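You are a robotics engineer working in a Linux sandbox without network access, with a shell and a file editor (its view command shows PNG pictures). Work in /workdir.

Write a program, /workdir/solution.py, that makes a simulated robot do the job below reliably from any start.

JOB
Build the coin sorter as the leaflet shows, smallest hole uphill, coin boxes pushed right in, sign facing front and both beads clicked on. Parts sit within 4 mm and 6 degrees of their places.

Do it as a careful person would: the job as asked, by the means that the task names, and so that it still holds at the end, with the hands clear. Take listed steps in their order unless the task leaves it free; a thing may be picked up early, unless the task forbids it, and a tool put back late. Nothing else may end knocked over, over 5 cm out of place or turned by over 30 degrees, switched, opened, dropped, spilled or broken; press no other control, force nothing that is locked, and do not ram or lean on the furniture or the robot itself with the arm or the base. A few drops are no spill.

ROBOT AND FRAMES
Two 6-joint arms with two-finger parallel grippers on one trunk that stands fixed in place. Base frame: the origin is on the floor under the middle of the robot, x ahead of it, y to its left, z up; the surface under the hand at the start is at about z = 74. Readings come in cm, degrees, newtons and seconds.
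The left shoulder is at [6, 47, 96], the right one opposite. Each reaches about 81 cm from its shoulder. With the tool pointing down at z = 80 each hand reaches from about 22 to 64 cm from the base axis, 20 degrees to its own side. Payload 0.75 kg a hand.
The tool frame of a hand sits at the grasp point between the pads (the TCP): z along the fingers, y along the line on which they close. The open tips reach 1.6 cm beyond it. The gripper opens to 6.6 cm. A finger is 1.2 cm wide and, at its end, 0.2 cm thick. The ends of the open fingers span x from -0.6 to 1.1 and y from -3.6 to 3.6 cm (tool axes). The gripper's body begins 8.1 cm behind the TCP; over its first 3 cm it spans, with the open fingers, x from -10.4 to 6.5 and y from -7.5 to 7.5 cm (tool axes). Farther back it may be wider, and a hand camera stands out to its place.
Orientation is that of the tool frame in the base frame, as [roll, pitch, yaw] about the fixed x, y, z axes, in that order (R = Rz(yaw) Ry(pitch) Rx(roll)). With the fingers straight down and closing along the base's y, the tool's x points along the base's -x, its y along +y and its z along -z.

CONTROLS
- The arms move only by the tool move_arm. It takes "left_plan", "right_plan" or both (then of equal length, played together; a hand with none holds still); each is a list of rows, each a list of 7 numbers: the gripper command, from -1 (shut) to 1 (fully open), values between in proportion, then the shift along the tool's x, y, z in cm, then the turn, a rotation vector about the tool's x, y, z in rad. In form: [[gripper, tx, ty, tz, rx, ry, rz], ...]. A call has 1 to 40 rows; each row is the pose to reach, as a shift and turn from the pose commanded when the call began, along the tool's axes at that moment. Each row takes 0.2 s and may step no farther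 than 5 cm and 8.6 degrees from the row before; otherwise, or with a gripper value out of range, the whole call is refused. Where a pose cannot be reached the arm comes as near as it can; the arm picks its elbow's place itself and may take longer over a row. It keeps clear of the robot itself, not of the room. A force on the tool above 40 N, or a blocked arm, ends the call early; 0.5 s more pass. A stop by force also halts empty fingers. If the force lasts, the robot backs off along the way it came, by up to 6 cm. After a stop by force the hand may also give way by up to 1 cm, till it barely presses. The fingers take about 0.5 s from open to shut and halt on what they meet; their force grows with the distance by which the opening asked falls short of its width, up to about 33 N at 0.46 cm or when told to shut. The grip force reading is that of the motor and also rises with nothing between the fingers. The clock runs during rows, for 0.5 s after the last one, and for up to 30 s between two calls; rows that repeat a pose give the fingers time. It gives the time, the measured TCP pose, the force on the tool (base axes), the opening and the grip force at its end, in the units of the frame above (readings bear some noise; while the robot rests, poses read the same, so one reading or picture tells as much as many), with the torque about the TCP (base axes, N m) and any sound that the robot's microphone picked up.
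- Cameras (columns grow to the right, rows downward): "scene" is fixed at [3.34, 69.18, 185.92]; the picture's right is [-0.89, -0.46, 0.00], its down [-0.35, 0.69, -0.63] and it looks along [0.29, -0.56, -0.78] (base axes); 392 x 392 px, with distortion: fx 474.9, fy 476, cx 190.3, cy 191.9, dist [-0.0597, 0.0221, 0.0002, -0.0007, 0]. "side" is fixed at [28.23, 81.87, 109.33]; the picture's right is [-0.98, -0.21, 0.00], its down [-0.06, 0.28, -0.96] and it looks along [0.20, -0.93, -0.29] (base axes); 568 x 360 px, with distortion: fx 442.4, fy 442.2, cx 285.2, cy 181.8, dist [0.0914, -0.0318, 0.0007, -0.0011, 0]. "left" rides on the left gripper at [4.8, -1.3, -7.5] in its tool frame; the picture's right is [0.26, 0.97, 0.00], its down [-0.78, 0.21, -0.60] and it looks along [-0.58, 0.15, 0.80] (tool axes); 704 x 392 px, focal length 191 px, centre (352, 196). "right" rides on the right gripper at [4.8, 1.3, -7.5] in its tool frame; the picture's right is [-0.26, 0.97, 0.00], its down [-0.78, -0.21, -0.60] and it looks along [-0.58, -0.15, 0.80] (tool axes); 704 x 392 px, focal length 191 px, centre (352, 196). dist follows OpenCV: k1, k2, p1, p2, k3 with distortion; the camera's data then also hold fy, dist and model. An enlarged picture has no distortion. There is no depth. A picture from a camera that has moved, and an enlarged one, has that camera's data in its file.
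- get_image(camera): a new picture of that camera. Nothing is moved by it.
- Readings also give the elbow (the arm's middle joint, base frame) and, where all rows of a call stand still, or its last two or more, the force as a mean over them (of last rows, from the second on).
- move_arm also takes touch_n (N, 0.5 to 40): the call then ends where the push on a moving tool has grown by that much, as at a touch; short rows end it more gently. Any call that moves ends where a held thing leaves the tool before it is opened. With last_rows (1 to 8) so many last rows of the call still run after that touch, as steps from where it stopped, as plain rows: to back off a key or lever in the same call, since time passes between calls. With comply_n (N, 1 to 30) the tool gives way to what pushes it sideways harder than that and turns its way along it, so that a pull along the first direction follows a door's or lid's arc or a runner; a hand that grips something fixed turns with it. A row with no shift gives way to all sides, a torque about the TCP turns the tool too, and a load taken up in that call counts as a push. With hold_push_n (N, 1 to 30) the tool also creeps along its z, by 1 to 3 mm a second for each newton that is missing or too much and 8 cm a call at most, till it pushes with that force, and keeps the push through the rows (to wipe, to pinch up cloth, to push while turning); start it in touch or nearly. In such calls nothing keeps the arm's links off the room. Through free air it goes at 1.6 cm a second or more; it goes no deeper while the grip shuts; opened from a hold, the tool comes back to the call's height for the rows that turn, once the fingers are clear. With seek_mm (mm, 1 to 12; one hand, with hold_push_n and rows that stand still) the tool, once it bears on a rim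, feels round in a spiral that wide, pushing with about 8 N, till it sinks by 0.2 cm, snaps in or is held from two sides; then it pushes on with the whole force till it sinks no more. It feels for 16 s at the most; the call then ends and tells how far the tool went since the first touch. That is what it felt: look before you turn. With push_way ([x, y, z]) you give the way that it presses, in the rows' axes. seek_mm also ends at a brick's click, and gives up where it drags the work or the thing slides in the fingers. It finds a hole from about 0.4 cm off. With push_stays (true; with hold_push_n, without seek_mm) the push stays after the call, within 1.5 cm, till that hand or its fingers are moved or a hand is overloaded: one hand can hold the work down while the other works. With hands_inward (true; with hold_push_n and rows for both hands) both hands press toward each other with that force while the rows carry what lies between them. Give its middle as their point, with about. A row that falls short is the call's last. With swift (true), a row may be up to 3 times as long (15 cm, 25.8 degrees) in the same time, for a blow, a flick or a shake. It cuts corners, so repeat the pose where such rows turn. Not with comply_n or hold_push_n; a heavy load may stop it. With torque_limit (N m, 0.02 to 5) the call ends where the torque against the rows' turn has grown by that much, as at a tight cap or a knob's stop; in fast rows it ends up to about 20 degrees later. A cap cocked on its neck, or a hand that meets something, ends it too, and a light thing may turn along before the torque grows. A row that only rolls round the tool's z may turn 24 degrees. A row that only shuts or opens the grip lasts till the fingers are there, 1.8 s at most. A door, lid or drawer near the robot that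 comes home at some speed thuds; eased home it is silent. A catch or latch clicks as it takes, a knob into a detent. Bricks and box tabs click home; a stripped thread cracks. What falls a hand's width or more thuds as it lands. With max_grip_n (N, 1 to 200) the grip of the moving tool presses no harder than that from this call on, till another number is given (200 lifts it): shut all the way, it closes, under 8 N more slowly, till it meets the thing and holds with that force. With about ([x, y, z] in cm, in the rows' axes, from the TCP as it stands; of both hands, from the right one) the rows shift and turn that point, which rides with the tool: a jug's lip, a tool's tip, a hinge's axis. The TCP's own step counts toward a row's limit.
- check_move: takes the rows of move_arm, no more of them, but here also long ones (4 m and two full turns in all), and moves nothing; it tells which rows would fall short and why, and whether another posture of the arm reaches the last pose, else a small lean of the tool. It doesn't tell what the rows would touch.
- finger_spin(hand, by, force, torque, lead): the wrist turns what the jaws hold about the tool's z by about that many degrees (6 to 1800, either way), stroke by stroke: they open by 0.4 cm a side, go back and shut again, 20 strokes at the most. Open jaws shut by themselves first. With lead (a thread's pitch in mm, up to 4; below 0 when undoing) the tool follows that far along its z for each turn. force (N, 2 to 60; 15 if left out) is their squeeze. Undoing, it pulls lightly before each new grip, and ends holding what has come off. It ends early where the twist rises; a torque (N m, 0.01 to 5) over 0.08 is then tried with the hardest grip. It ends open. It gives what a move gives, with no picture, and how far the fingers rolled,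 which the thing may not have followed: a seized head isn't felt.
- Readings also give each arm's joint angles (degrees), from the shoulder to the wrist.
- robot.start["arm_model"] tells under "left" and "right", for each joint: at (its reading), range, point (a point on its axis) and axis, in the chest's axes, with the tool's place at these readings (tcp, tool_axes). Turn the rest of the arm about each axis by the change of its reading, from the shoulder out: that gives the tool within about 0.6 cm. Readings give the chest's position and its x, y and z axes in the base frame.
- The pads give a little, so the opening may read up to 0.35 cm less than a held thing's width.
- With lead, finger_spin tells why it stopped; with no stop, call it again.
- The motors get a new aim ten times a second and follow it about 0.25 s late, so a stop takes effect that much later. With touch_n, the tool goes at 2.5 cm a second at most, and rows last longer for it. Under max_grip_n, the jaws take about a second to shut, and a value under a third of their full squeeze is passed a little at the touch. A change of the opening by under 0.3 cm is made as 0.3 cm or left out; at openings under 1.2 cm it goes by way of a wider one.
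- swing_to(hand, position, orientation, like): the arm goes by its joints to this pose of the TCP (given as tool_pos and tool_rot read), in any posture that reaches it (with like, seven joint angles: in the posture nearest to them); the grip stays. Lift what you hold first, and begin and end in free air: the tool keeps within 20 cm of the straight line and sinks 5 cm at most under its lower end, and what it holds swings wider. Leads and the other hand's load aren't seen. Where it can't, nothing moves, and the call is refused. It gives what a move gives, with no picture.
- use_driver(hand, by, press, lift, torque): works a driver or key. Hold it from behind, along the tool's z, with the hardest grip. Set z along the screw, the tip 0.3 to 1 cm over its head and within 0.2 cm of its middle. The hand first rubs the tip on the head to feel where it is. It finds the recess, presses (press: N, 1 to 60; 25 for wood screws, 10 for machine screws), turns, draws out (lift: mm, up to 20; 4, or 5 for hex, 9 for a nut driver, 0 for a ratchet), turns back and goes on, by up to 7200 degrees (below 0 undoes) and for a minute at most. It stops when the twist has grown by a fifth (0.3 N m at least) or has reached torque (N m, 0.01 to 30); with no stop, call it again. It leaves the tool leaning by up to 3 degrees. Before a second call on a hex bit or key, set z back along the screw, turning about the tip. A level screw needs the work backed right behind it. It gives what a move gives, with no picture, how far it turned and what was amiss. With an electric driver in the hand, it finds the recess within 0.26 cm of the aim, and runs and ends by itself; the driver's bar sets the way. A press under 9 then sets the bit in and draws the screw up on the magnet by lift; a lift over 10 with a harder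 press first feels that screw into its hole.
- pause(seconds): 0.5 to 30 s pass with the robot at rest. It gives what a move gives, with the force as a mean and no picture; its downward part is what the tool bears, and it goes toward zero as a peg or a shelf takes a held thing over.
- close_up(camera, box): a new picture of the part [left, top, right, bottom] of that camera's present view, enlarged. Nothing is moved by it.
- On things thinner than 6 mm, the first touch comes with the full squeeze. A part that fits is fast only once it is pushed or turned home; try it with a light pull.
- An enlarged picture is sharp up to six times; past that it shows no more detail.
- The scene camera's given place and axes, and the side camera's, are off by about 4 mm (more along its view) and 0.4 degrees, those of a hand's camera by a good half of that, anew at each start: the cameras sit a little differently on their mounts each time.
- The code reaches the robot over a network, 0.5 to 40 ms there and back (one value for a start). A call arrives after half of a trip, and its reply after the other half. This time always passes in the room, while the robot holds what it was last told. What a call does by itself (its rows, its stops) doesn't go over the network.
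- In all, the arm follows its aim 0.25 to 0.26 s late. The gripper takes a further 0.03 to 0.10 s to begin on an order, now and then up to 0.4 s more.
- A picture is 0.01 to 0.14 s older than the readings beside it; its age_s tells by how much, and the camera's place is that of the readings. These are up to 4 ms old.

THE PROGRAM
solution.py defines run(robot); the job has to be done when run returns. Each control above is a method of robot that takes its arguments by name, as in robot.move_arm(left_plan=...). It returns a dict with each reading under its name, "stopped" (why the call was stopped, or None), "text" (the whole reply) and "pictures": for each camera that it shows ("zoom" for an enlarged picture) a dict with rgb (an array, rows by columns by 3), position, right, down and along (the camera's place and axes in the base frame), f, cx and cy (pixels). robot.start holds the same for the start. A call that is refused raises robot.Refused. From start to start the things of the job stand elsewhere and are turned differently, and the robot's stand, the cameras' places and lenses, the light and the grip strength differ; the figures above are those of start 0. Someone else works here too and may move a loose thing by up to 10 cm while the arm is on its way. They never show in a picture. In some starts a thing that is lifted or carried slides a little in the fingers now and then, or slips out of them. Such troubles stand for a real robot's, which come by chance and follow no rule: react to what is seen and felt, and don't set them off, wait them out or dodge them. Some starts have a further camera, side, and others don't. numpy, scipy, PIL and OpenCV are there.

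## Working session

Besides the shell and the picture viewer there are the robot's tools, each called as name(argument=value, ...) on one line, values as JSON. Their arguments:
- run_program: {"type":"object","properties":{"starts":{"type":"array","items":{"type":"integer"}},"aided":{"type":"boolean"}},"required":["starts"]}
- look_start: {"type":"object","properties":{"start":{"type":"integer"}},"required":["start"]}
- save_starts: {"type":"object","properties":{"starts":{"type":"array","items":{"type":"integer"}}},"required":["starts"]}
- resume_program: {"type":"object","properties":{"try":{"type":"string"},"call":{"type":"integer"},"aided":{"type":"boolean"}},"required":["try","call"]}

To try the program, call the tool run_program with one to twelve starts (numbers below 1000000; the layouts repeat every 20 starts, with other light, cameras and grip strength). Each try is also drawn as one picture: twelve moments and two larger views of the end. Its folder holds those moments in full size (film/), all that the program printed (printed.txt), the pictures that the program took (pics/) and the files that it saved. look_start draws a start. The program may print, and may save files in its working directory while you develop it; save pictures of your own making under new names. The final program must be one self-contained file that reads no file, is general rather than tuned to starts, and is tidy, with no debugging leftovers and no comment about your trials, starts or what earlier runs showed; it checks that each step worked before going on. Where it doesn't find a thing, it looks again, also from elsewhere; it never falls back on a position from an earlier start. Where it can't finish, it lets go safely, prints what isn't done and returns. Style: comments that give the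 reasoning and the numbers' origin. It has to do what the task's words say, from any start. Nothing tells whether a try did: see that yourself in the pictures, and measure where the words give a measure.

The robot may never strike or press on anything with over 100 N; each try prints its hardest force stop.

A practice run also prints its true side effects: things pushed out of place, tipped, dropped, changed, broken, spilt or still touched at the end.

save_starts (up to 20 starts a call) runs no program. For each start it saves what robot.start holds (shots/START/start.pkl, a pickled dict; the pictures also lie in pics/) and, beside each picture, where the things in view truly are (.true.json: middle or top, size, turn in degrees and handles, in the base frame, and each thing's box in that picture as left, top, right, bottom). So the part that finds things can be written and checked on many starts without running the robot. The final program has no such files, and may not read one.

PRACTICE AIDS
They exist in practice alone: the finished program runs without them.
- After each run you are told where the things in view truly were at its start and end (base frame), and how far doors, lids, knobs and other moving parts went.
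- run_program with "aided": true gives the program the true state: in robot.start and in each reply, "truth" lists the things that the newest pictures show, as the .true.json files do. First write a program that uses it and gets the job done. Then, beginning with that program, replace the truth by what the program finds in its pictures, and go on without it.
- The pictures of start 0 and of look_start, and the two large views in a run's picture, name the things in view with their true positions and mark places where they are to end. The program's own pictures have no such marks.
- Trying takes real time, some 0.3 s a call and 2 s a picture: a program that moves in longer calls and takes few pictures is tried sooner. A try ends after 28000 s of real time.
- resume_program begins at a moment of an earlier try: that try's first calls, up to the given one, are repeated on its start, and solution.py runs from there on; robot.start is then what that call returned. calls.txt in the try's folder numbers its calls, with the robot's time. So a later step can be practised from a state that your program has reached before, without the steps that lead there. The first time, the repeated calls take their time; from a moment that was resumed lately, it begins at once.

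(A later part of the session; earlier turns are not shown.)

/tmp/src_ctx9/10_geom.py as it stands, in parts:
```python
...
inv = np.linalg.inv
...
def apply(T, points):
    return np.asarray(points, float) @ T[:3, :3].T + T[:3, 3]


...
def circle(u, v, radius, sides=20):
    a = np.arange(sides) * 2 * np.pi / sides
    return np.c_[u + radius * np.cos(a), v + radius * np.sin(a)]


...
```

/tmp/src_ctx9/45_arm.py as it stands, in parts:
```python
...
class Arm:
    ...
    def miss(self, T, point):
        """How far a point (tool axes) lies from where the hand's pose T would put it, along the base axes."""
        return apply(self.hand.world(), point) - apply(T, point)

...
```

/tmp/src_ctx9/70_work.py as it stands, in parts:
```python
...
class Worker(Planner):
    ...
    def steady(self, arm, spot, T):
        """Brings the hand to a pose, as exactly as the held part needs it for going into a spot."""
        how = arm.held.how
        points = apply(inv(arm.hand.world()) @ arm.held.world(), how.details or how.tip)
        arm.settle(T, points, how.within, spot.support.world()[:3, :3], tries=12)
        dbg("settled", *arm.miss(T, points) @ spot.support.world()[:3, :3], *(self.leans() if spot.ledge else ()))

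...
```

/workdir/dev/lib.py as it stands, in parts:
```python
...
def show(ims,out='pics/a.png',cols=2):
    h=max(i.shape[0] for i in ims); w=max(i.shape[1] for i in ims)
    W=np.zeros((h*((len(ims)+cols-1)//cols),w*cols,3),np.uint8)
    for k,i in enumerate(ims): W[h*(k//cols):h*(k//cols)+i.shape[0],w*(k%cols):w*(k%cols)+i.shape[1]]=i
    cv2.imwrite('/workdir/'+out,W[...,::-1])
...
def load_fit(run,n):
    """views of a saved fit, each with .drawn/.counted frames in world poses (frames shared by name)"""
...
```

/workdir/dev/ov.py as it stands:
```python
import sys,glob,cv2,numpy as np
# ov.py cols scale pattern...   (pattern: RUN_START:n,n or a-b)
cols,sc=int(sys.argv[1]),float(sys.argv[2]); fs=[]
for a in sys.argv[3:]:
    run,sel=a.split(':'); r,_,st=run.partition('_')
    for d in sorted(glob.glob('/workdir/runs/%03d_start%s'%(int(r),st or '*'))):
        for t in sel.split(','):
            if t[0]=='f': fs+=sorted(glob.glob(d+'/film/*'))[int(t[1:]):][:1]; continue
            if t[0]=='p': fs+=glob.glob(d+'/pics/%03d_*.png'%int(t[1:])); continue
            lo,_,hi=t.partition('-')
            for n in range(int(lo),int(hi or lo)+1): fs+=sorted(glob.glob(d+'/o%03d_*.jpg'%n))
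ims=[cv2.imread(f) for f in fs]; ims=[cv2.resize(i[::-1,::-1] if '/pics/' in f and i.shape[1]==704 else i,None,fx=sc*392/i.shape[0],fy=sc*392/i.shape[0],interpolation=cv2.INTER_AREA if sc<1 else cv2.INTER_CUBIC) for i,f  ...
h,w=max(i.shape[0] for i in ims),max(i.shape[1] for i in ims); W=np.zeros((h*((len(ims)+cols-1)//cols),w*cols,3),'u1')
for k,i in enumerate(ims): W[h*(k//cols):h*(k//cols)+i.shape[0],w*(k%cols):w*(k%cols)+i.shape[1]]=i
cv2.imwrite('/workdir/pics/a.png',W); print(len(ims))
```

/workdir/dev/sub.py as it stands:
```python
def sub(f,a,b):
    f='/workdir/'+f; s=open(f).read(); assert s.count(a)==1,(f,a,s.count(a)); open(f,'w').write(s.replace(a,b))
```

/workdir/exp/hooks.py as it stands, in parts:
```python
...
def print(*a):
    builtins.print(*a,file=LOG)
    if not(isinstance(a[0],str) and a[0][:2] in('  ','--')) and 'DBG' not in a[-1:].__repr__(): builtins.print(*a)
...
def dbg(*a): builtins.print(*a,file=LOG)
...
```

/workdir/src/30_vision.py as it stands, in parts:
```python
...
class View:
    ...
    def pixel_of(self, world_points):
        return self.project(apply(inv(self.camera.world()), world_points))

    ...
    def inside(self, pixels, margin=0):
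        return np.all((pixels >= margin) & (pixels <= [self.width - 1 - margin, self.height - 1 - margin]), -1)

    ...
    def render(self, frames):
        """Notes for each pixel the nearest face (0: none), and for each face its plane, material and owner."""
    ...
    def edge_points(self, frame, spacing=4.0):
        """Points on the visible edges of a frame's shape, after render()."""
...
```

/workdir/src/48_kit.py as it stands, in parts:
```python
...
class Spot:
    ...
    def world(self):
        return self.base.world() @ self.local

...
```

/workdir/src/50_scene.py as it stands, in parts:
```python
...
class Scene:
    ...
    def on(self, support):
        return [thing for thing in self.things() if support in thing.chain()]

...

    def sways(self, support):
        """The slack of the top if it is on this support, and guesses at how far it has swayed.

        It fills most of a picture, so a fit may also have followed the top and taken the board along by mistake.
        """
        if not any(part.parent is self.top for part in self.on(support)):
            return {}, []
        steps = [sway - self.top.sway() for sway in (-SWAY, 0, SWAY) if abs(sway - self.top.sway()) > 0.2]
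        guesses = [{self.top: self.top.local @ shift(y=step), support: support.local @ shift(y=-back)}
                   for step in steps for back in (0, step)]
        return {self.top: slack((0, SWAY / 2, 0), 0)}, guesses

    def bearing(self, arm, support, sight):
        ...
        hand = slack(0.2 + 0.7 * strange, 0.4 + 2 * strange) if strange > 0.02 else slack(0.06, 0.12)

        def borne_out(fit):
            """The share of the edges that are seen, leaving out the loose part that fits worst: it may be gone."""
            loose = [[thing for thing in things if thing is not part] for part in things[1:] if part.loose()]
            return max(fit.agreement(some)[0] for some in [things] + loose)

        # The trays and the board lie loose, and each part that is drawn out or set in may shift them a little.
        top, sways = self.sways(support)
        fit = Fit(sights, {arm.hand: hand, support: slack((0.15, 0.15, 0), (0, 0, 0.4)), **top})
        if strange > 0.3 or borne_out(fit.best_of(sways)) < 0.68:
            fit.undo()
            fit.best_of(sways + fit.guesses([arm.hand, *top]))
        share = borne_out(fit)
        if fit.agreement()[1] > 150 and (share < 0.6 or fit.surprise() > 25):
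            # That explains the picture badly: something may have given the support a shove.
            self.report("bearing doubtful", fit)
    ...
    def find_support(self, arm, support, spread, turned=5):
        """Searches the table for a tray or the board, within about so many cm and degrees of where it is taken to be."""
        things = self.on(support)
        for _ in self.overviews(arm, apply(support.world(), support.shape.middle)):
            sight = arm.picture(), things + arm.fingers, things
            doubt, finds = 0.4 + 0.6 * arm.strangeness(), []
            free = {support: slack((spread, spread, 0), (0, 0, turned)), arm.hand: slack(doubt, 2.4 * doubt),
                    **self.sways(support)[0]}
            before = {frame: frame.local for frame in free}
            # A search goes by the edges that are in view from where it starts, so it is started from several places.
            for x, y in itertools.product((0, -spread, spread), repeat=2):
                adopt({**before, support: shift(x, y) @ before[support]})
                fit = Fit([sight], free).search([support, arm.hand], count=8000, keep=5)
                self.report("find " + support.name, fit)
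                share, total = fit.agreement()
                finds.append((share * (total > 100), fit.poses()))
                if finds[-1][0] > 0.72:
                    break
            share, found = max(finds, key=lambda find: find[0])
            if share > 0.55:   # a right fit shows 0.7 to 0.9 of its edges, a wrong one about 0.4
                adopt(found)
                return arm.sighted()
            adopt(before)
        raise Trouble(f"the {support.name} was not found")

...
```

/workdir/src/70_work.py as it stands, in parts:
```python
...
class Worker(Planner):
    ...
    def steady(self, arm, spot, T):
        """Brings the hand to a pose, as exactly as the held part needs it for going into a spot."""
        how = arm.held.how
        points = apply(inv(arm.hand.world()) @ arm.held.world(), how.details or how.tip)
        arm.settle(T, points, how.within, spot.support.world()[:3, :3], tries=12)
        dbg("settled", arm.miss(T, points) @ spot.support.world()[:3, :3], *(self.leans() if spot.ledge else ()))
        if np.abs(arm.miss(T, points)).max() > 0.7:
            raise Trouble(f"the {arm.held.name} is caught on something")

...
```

```bash
cd /workdir && cat > /tmp/ed4.py <<'EOF'
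import sys; sys.path.insert(0,'dev')
from sub import sub
S='src/50_scene.py'
sub(S,'''    def sways(self, support):
        """The slack of the top if it is on this support, and guesses at how far it has swayed.

        It fills most of a picture, so a fit may also have followed the top and taken the board along by mistake.
        """
        if not any(part.parent is self.top for part in self.on(support)):
            return {}, []
''','''    def sways(self, support, sight):
        """The slack of the top and guesses at its sway, if a picture of a support shows both the top and the board.

        The top fills most of a picture, so a fit may also have followed it and taken the board along by mistake.
        """
        view, drawn, _ = sight
        if not any(part.parent is self.top for part in self.on(support)):
            return {}, []
        view.render(drawn)
        if view.edge_points(self.board).weight.sum() < 40:
            return {}, []
''')
sub(S,'top, sways = self.sways(support)','top, sways = self.sways(support, sight)')
sub(S,'**self.sways(support)[0]}','**self.sways(support, sight)[0]}')
sub(S,'''        top, sways = self.sways(support, sight)
''','''        top, sways = self.sways(support, sight)
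''')
sub('src/70_work.py','dbg("settled", arm.miss(T, points) @','dbg("settled", *arm.miss(T, points) @')
EOF
python3 /tmp/ed4.py; cat > dev/posts.py <<'EOF'
import sys,glob,re
kind=sys.argv[1]
for pat in sys.argv[2:]:
  for d in sorted(glob.glob('/workdir/runs/%s*'%pat)):
    cur=None
    for l in open(d+'/log.txt'):
        if l.startswith('=='):
            if cur: print(cur)
            cur=d[-11:]+' '+l.split(' [')[0][3:] if kind in l else None
        elif cur:
            if l.startswith('stations'): cur+=' st'+re.sub(r'array|\s|\.\d*','',l[9:])+'\n      '
            if l.startswith('settled'): cur+=' |'
            if l.startswith(' in'): cur+=' '+re.sub(r'\s+',' ',l[l.index('['):].strip()).replace('0.','.')
            if l.startswith('seen'): cur+='\n       SEEN '+l[5:].strip()
    if cur: print(cur)
EOF
python3 dev/posts.py post 036 038 042_start14 042_start18 043 | cut -c1-330
```

```text
/036_start1 left post right lean 45 st[([-5,22,19]),([-33,1,22])]
       | [.06 .04 .02] [.05 .02 .07] [ .03 -.04 -.09] [-.11 -.11 .08]
       SEEN [ 0.03 -0.  0.05 0.46 -0.14 -0.52]
/036_start1 right post right lean 45 st[([-12,24,23]),([-40,9,24])]
       | [ .46 -. .53] | [.27 .12 .59] | [.42 .03 .51] | [-.05 -.1 .48] | [.34 .2 .47] | [ .25 -.05 .58] | [.46 .24 .43] | [-.02 -.12 .49] | [ .47 -. .44] | [-.26 .04 -.2 ] [-.2 .07 .09] [-.13 .09 .06] [-.1 .21 .13]
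       SEEN [ 0.08 -0.02 0.02 -0.3 -0.44 -0.2 ]
036_start12 left post right lean 45 st[([-5,24,14]),([-33,1,22])]
       | [-.03 .03 .12] [ .01 .08 -.05] [.02 .07 .03] [ .06 -.01 .03]
       SEEN [ 0.02 -0.05 0.05 -0.44 -0.16 -0.35]
036_start12 right post right lean 45 st[([-6,32,28]),([-39,9,24])]
       | [-.06 -. -.06] [-.08 -.04 .13] [-.02 -.03 -.17] [.16 .02 .24]
       SEEN [ 0.05 -0.01 -0.01 -0.32 -0.27 0.07]
/036_start8 left post right lean 45 st[([-4,21,18]),([-27,1,19])]
       | [-.07 .08 -.26] [-.16 -.01 -.18] [-.08 -.08 .08] [-. -.02 .03]
       SEEN [ 0.03 0.01 0.06 0.28 0.09 -0.82]
/036_start8 right post right lean 45 st[([-7,38,33]),([-39,9,24])]
       | [ .04 -.04 -.14] [-.09 -.03 .11] [-.06 .01 .07] [-. .03 .1 ]
       SEEN [ 0.  0.15 0.01 0.5  0.17 -0.63]
/038_start0 left post right lean 45 st[([-5,22,19]),([-33,1,21])]
       | [-.07 .01 .03] [-.05 -.01 -.13] [.04 .04 .03] [.04 .11 .06]
       SEEN [ 0.02 0.02 0.03 -0.12 -0.06 0.04]
/038_start0 right post right lean 45 st[([-7,33,28]),([-40,9,24])]
       | [-.07 -.02 -.08] [-.03 .03 -.04] [ .04 -.01 -.02] [ .06 -.02 .04]
       SEEN [ 0.07 -0.15 0.04 -0.66 -0.37 -0.1 ]
038_start11 left post right lean 45 st[([-5,22,19]),([-31,1,27])]
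       | [.48 .32 .51] | [.37 .17 .54] | [.37 .15 .53] | [.02 .3 .46] | [-.01 .01 -.34] [ .07 .13 -.07] [ .04 .12 -.05] [.32 .23 .63] | [.27 .02 .47] | [ .18 .12 -.14] [ .13 .05 -.23] [.12 .12 .07] [.31 .2 .16]
       SEEN [ 0.01 0.  0.05 -0.79 0.1 -0.06]
038_start11 right post right lean 45 st[([-7,32,28]),([-40,9,24])]
       | [.25 .1 .62] | [.15 .04 .4 ] | [.65 .08 .53] | [ .18 -.01 .46] | [ .07 .03 -.01] [.65 .17 .98] | [ .22 -.3 .37] | [.54 .3 .46] | [ .03 -.28 .31] [ .62 -. 1.27] | [ .24 -.11 -.07] [ .36 -.15 .13] [ .33 -.12 .1 ] [ .29 -.17 .06]
       SEEN [-0.01 -0.06 0.02 0.33 0.14 0.83]
038_start13 left post right lean 45 st[([-5,21,19]),([-33,1,21])]
       | [ .08 -.07 .04] [ .08 -. -.04] [.09 .03 .09] [.03 .01 .06]
       SEEN [-0.01 0.04 0.06 0.03 -0.17 -0.2 ]
038_start13 right post right lean 45 st[([-6,32,28]),([-39,9,24])]
       | [.36 .18 .64] | [.26 .03 .48] | [.17 .09 .12] [.72 .31 1.1 ] | [-.08 .19 .41] | [.21 .22 .47] | [.12 .01 .06] [.4 .06 .95] | [.42 .16 .05] [.82 .26 .99] | [ . -.06 .14] [-.16 -.15 .07] [-.12 -.11 .01] [-.02 -.08 .29]
       SEEN [ 0.08 -0.06 0.12 0.11 -1.25 0.93]
038_start15 left post right lean 45 st[([-5,25,14]),([-33,1,21])]
       | [-.05 .09 -.09] [-.02 .1 -.09] [-.05 .1 -.11] [-.02 .1 .04]
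       SEEN [ 0.02 0.04 0.04 0.18 -0.32 0.49]
038_start15 right post right lean 45 st[([-12,24,22]),([-40,9,24])]
       | [-.02 .04 -.03] [-.02 -.02 -. ] [ . .03 -. ] [-.01 .03 -.02]
       SEEN [ 0.11 -0.03 0.05 -0.03 -0.81 0.25]
038_start17 left post right lean 45 st[([-5,22,19]),([-33,1,22])]
       | [ .08 -.01 -.05] [-.01 .04 .02] [-.04 -.14 -.02] [-.03 -.12 .04]
       SEEN [ 0.01 0.02 0.05 -0.06 -0.23 0.12]
038_start17 right post right lean 45 st[([-7,32,28]),([-39,9,24])]
       | [.31 .07 .63] | [-.02 -.04 .04] [-.01 -.05 . ] [-.05 -.12 .04] [ .05 -.14 .02]
       SEEN [ 0.06 -0.08 -0.  -0.38 -0.43 1.04]
/038_start2 left post right lean 45 st[([-5,22,19]),([-31,1,27])]
       | [ .07 . -.05] [ .02 -.03 .01] [ .04 -.06 -.03] [ .05 -.02 .04]
       SEEN [ 0.02 0.05 0.06 0.09 -0.19 0.24]
/038_start2 right post right lean 45 st[([-7,33,28]),([-40,9,24])]
       | [-.02 .03 -.09] [ .08 .02 -.01] [ .07 -.01 .12] [.07 .05 .04]
       SEEN [ 0.05 -0.02 -0.01 -0.04 -0.29 2.16]
042_start14 left post right lean 45 st[([-5,22,19]),([-31,1,27])]
       | [.2 .15 .47] | [ .04 -.06 -.2 ] [-. .07 .01] [.07 .03 .03] [-.09 .03 .06]
       SEEN [ 0.03 -0.03 0.06 -0.4 -0.09 -0.25]
042_start14 right post right lean 45 st[([-7,32,28]),([-40,9,24])]
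       | [.38 .09 .59] | [.18 .14 .43] | [.51 .03 .58] | [.07 .01 .41] | [-. .16 .1 ] [.66 .31 1.08] | [.25 .06 .35] | [.39 .32 .49] | [-.05 .03 .32] [.5 .22 1.32] | [ .5 -.04 .71] | [.12 .18 .56] st[([-6,26,23]),([-47,11,27])]
       | [-.04 .19 .08] [ .03 -.02 .08] [. .03 .13] [.07 .14 .15]
       SEEN [0.03 0.07 0.01 0.43 0.04 0.97]
042_start18 left post right lean 45 st[([-5,24,14]),([-33,1,22])]
       | [ .06 .02 -.09] [ .01 .01 -.03] [.06 .03 . ] [-.02 .01 .08]
       SEEN [-0.01 -0.01 0.03 0.16 -0.09 0.19]
042_start18 right post right lean 45 st[([-8,38,33]),([-39,9,24])]
       | [ .02 .1 -.01] [-.01 .09 .04] [-.06 .07 -.08] [-.01 .03 .13]
       SEEN [ 0.  -0.02 0.02 0.03 -0.  0.77]
043_start19 left post right lean 45 st[([-5,22,19]),([-31,1,27])]
       | [.28 .17 .56] | [.24 .27 .54] | [.31 .13 .42] | [-.13 .06 -.15] [-.2 -.01 -.18] [-.47 -.18 -.35] [-.14 -.04 .11]
       SEEN [ 0.03 0.01 0.04 -0.23 -0.4 -0.05]
043_start19 right post right lean 45 st[([-7,32,28]),([-40,9,24])]
       | [.32 .2 .41] | [.36 .06 .51] | [.41 .1 .36] | [.06 .1 .22] [.51 .25 1.16] | [.09 .15 .15] [.42 .25 1.09] | [ .17 -.16 .14] [-.01 -.06 .08] [ .03 -.02 .09] [-.02 -.11 .09]
       SEEN [ 0.07 -0.05 -0.04 0.65 -1.05 1.08]
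```

```bash
cd /workdir && awk '/^== right post/,/^== sign/' runs/042_start14/log.txt | cut -c1-200 | head -32; cat > dev/crop.py <<'EOF'
import sys; sys.path.insert(0,'dev')
from lib import *
# crop.py RUN FRAME x,y,z HALF n n n : enlarged crops round a point of a frame in the views of saved fits
run,name=sys.argv[1:3]; pt=np.array(sys.argv[3].split(','),float); half=float(sys.argv[4]); ims=[]
for n in sys.argv[5:]:
    w,views,F=load_fit(run,int(n)); row=[]
    for v in views:
        P=apply(F[name].world(),pt); d=apply(inv(v.camera.world()),P)[2]; c=v.pixel_of(P)
        if d<1 or not v.inside(c): continue
        r=half*v.f/d; s=180/r; M=np.array([[-s,0,180+s*c[0]],[0,-s,180+s*c[1]]]); raw=cv2.warpAffine(v.rgb,M,(360,360),flags=cv2.INTER_CUBIC); im=raw.copy(); v.render(v.drawn)
        for fr in v.counted:
            e=v.edge_points(fr,2)
            if len(e.points):
                for p in v.pixel_of(apply(fr.world(),e.points))@M[:,:2].T+M[:,2]: cv2.circle(im,tuple(np.rint(p*16).astype(int)),16,(0,255,0),-1,cv2.LINE_AA,4)
        cv2.putText(im,'#%s %.0fpx/cm'%(n,v.f/d),(4,14),0,.5,(255,255,0)); row.append((v.f/d,im))
    ims+=[im for _,im in row]
show(ims,cols=min(len(ims),4 if len(ims)%4==0 else 5))
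EOF
grep -n "work right post" runs/042_start14/log.txt | cut -c1-30 | head -14 | tr '\n' ' '
```

```text
== right post right lean 45 [ 0.   0.  15.5] to [ 6.9 -7.5  0. ]
  #410 bearing 0.84/206 right h[ 0.  -0.06 -0.07 -0.04 -0.43 0.12] right t[-0.  0.01 -0.  -0.  0.  0.02]
  #411 locate right post 0.85/204 right h[-0.02 -0.05 0.02 -0.18 0.06 0.01] right p[ 0.  0.03 -0.  0.2  0.2 -0.03] right post 0.93/144
  #412 bearing 0.86/189 right h[ 0.01 0.02 0.03 0.05 -0.06 -0.1 ] right t[ 0.  -0.  0.  0.  0.  -0.02]
  #413 locate right post 0.86/188 right h[-0.01 0.01 0.01 0.01 0.02 -0.01] right p[-0.  0.  0.  -0.  0.07 -0.08] right post 0.92/150
pinch miss [-0.06 -0.01 -0.  ]
opening 0.65
stations [array([-7.4 , 32.75, 28.32]), array([-40.21,   9.12,  24.89])]
  #414 bearing 0.89/1063 left ha[-0.01 0.33 -0.03 0.06 0.03 0.1 ] board[-0.  -0.01 -0.  0.  -0.  0.04]
  #415 bearing 0.89/515 left ha[-0.28 0.03 0.26 -0.05 0.04 0.01] board[-0.  0.01 0.  -0.  -0.  0.01]
  #416 search right post 0.93/405 right h[ 0.23 0.36 -0.31 -0.12 -0.47 0.29] pads[-0.03 -0.03 0.  0.08 -0.3 -0.12] right post 0.93/392
  #417 work right post 0.90/4198 right h[ 0.01 -0.01 0.01 -0.12 -0.1  0.01] pads[-0.01 -0.03 0.01 0.08 0.11 -0.13] right post 0.93/386
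  #418 bearing 0.91/550 left ha[ 0.01 0.  0.01 -0.01 0.1  0.01] board[-0.01 -0.05 0.  -0.  -0.  0.02]
  #419 bearing 0.90/1044 left ha[ 0.  0.01 -0.  -0.01 -0.08 -0. ] board[-0. -0. 0. 0. 0. 0.]
  #420 work right post 0.90/4344 right h[ 0.09 -0.06 -0.1  0.27 0.03 0.16] pads[ 0.01 -0.02 -0.04 0.17 0.11 -0.18] right post 0.92/383
settled [-0.   -0.03 -0.06]
 in 2.9 [0.38 0.09 0.59]
  #421 bearing 0.91/1036 left ha[ 0.01 -0.  0.01 0.02 -0.01 -0.02] board[0.02 0.01 0.  0.  0.  0.01]
  #422 bearing 0.91/562 left ha[-0.05 0.02 0.06 -0.02 -0.01 -0.07] board[-0.01 0.03 0.  -0.  -0.  -0. ]
  #423 work right post 0.90/4326 right h[-0.02 -0.06 0.2  0.37 0.17 -0.34] pads[-0.01 -0.04 0.05 0.39 1.13 -0.19] right post 0.90/413
settled [-0.02  0.01  0.04]
 in 2.9 [0.18 0.14 0.43]
  #424 bearing 0.91/561 left ha[-0.01 -0.  -0.03 0.04 -0.01 -0.01] board[ 0.03 -0.04 -0.  -0.  -0.  0.08]
  #425 bearing 0.91/1069 left ha[ 0.02 0.03 0.03 -0.02 0.05 0. ] board[-0.01 -0.01 0.  0.  -0.  0.03]
  #426 work right post 0.90/4353 right h[ 0.02 0.1 -0.07 0.47 0.21 0.96] pads[ 0.02 -0.02 -0.07 0.17 1.22 -0.08] right post 0.87/394
settled [-0.05  0.05 -0.13]
 in 2.9 [0.51 0.03 0.58]
  #427 bearing 0.91/1040 left ha[-0.01 0.  -0.01 0.01 -0.04 -0.01] board[-0.01 -0.01 -0.  0.  0.  0.01]
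  #428 bearing 0.91/544 left ha[-0.03 0.  0.04 -0.04 0.08 -0.01] board[-0.  0.02 0.  -0.  -0.  -0.01]
  #429 work right post 0.90/4268 right h[ 0.08 -0.08 0.13 0.29 0.17 -0.12] pads[-0.03 -0.04 0.04 0.22 0.54 0.05] right post 0.91/424
settled [-0.07 -0.15  0.01]
 in 2.9 [0.07 0.01 0.41]
686:  #417 work right post 0.9 689:  #420 work right post 0.9 694:  #423 work right post 0.9 699:  #426 work right post 0.9 704:  #429 work right post 0.9 710:  #433 work right post 0.8 716:  #436 work right post 0.9 719:  #439 work right post 0.9 724:  #442 work right post 0.9 729:  #445 work right post 0.9 736:  #449 work right post 0.9 739:  #452 work right post 0.9 744:  #455 work right post 0.9 753:  #460 work right post 0.8 
```

```bash
cd /workdir && python3 dev/crop.py 042_start14 board 6.9,-7.5,3.8 1.8 420 423 426 && python3 -c "
import cv2; print(cv2.imread('pics/a.png').shape)"
```

```text
(1080, 1440, 3)
```

View /workdir/pics/a.png

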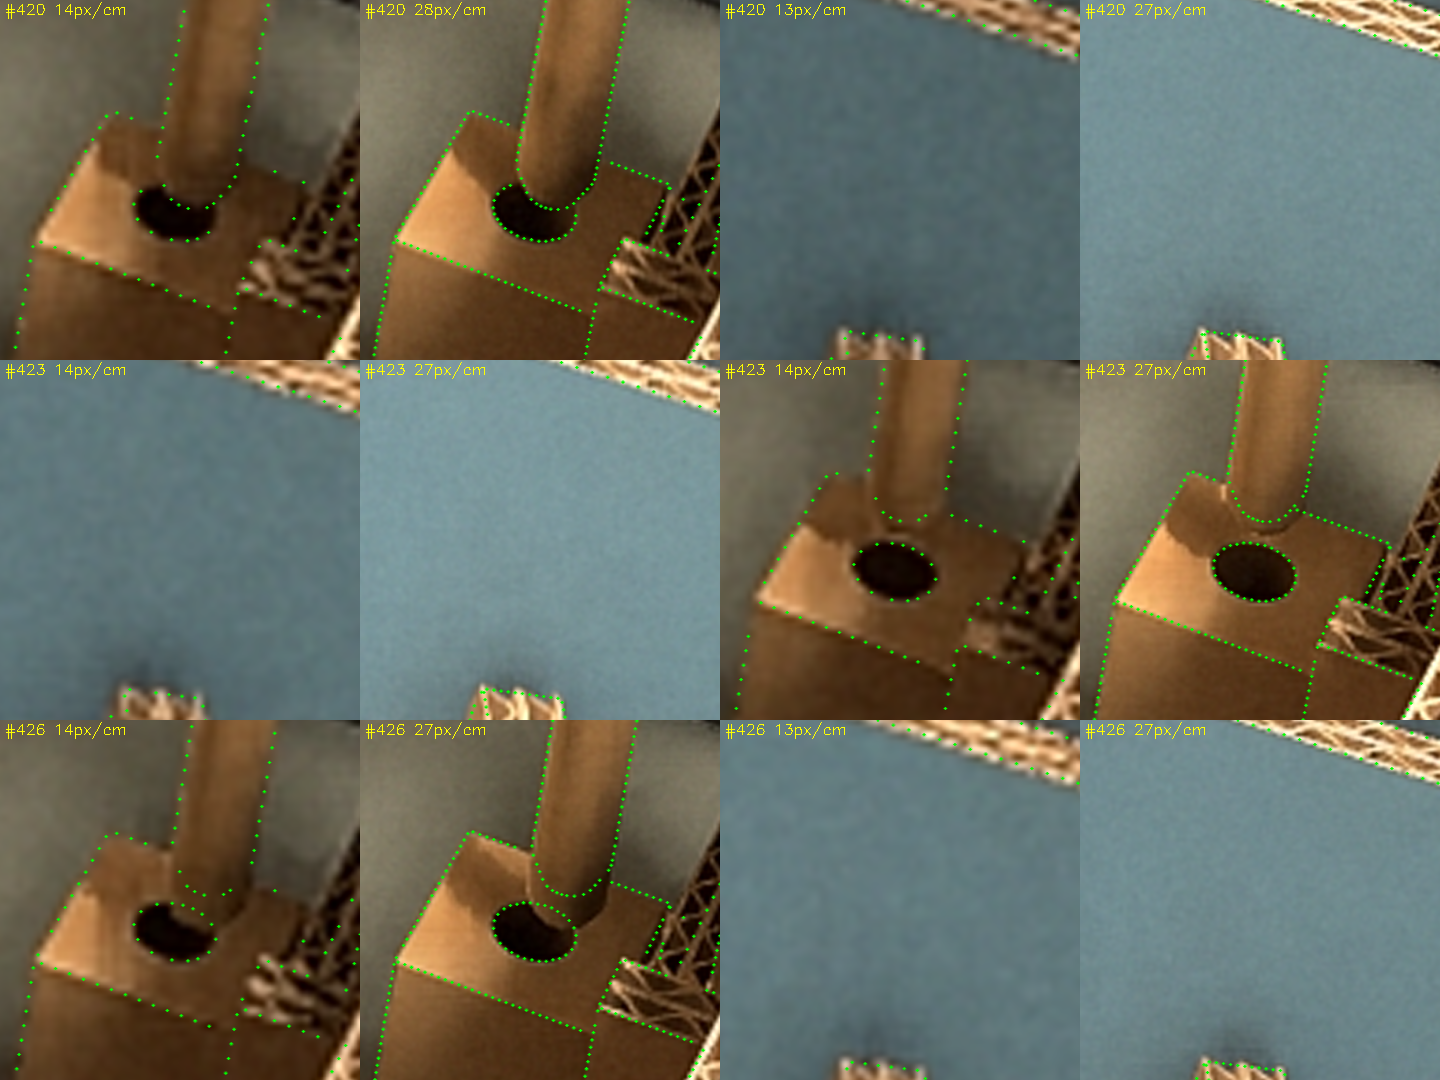

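```bash
cd /workdir && python3 dev/ov.py 3 0.9 042_14:426 && cp pics/a.png pics/b.png; python3 dev/crop.py 042_start14 "right post" 0,0,13.3 2.0 420 423 426
```

```text
5
```

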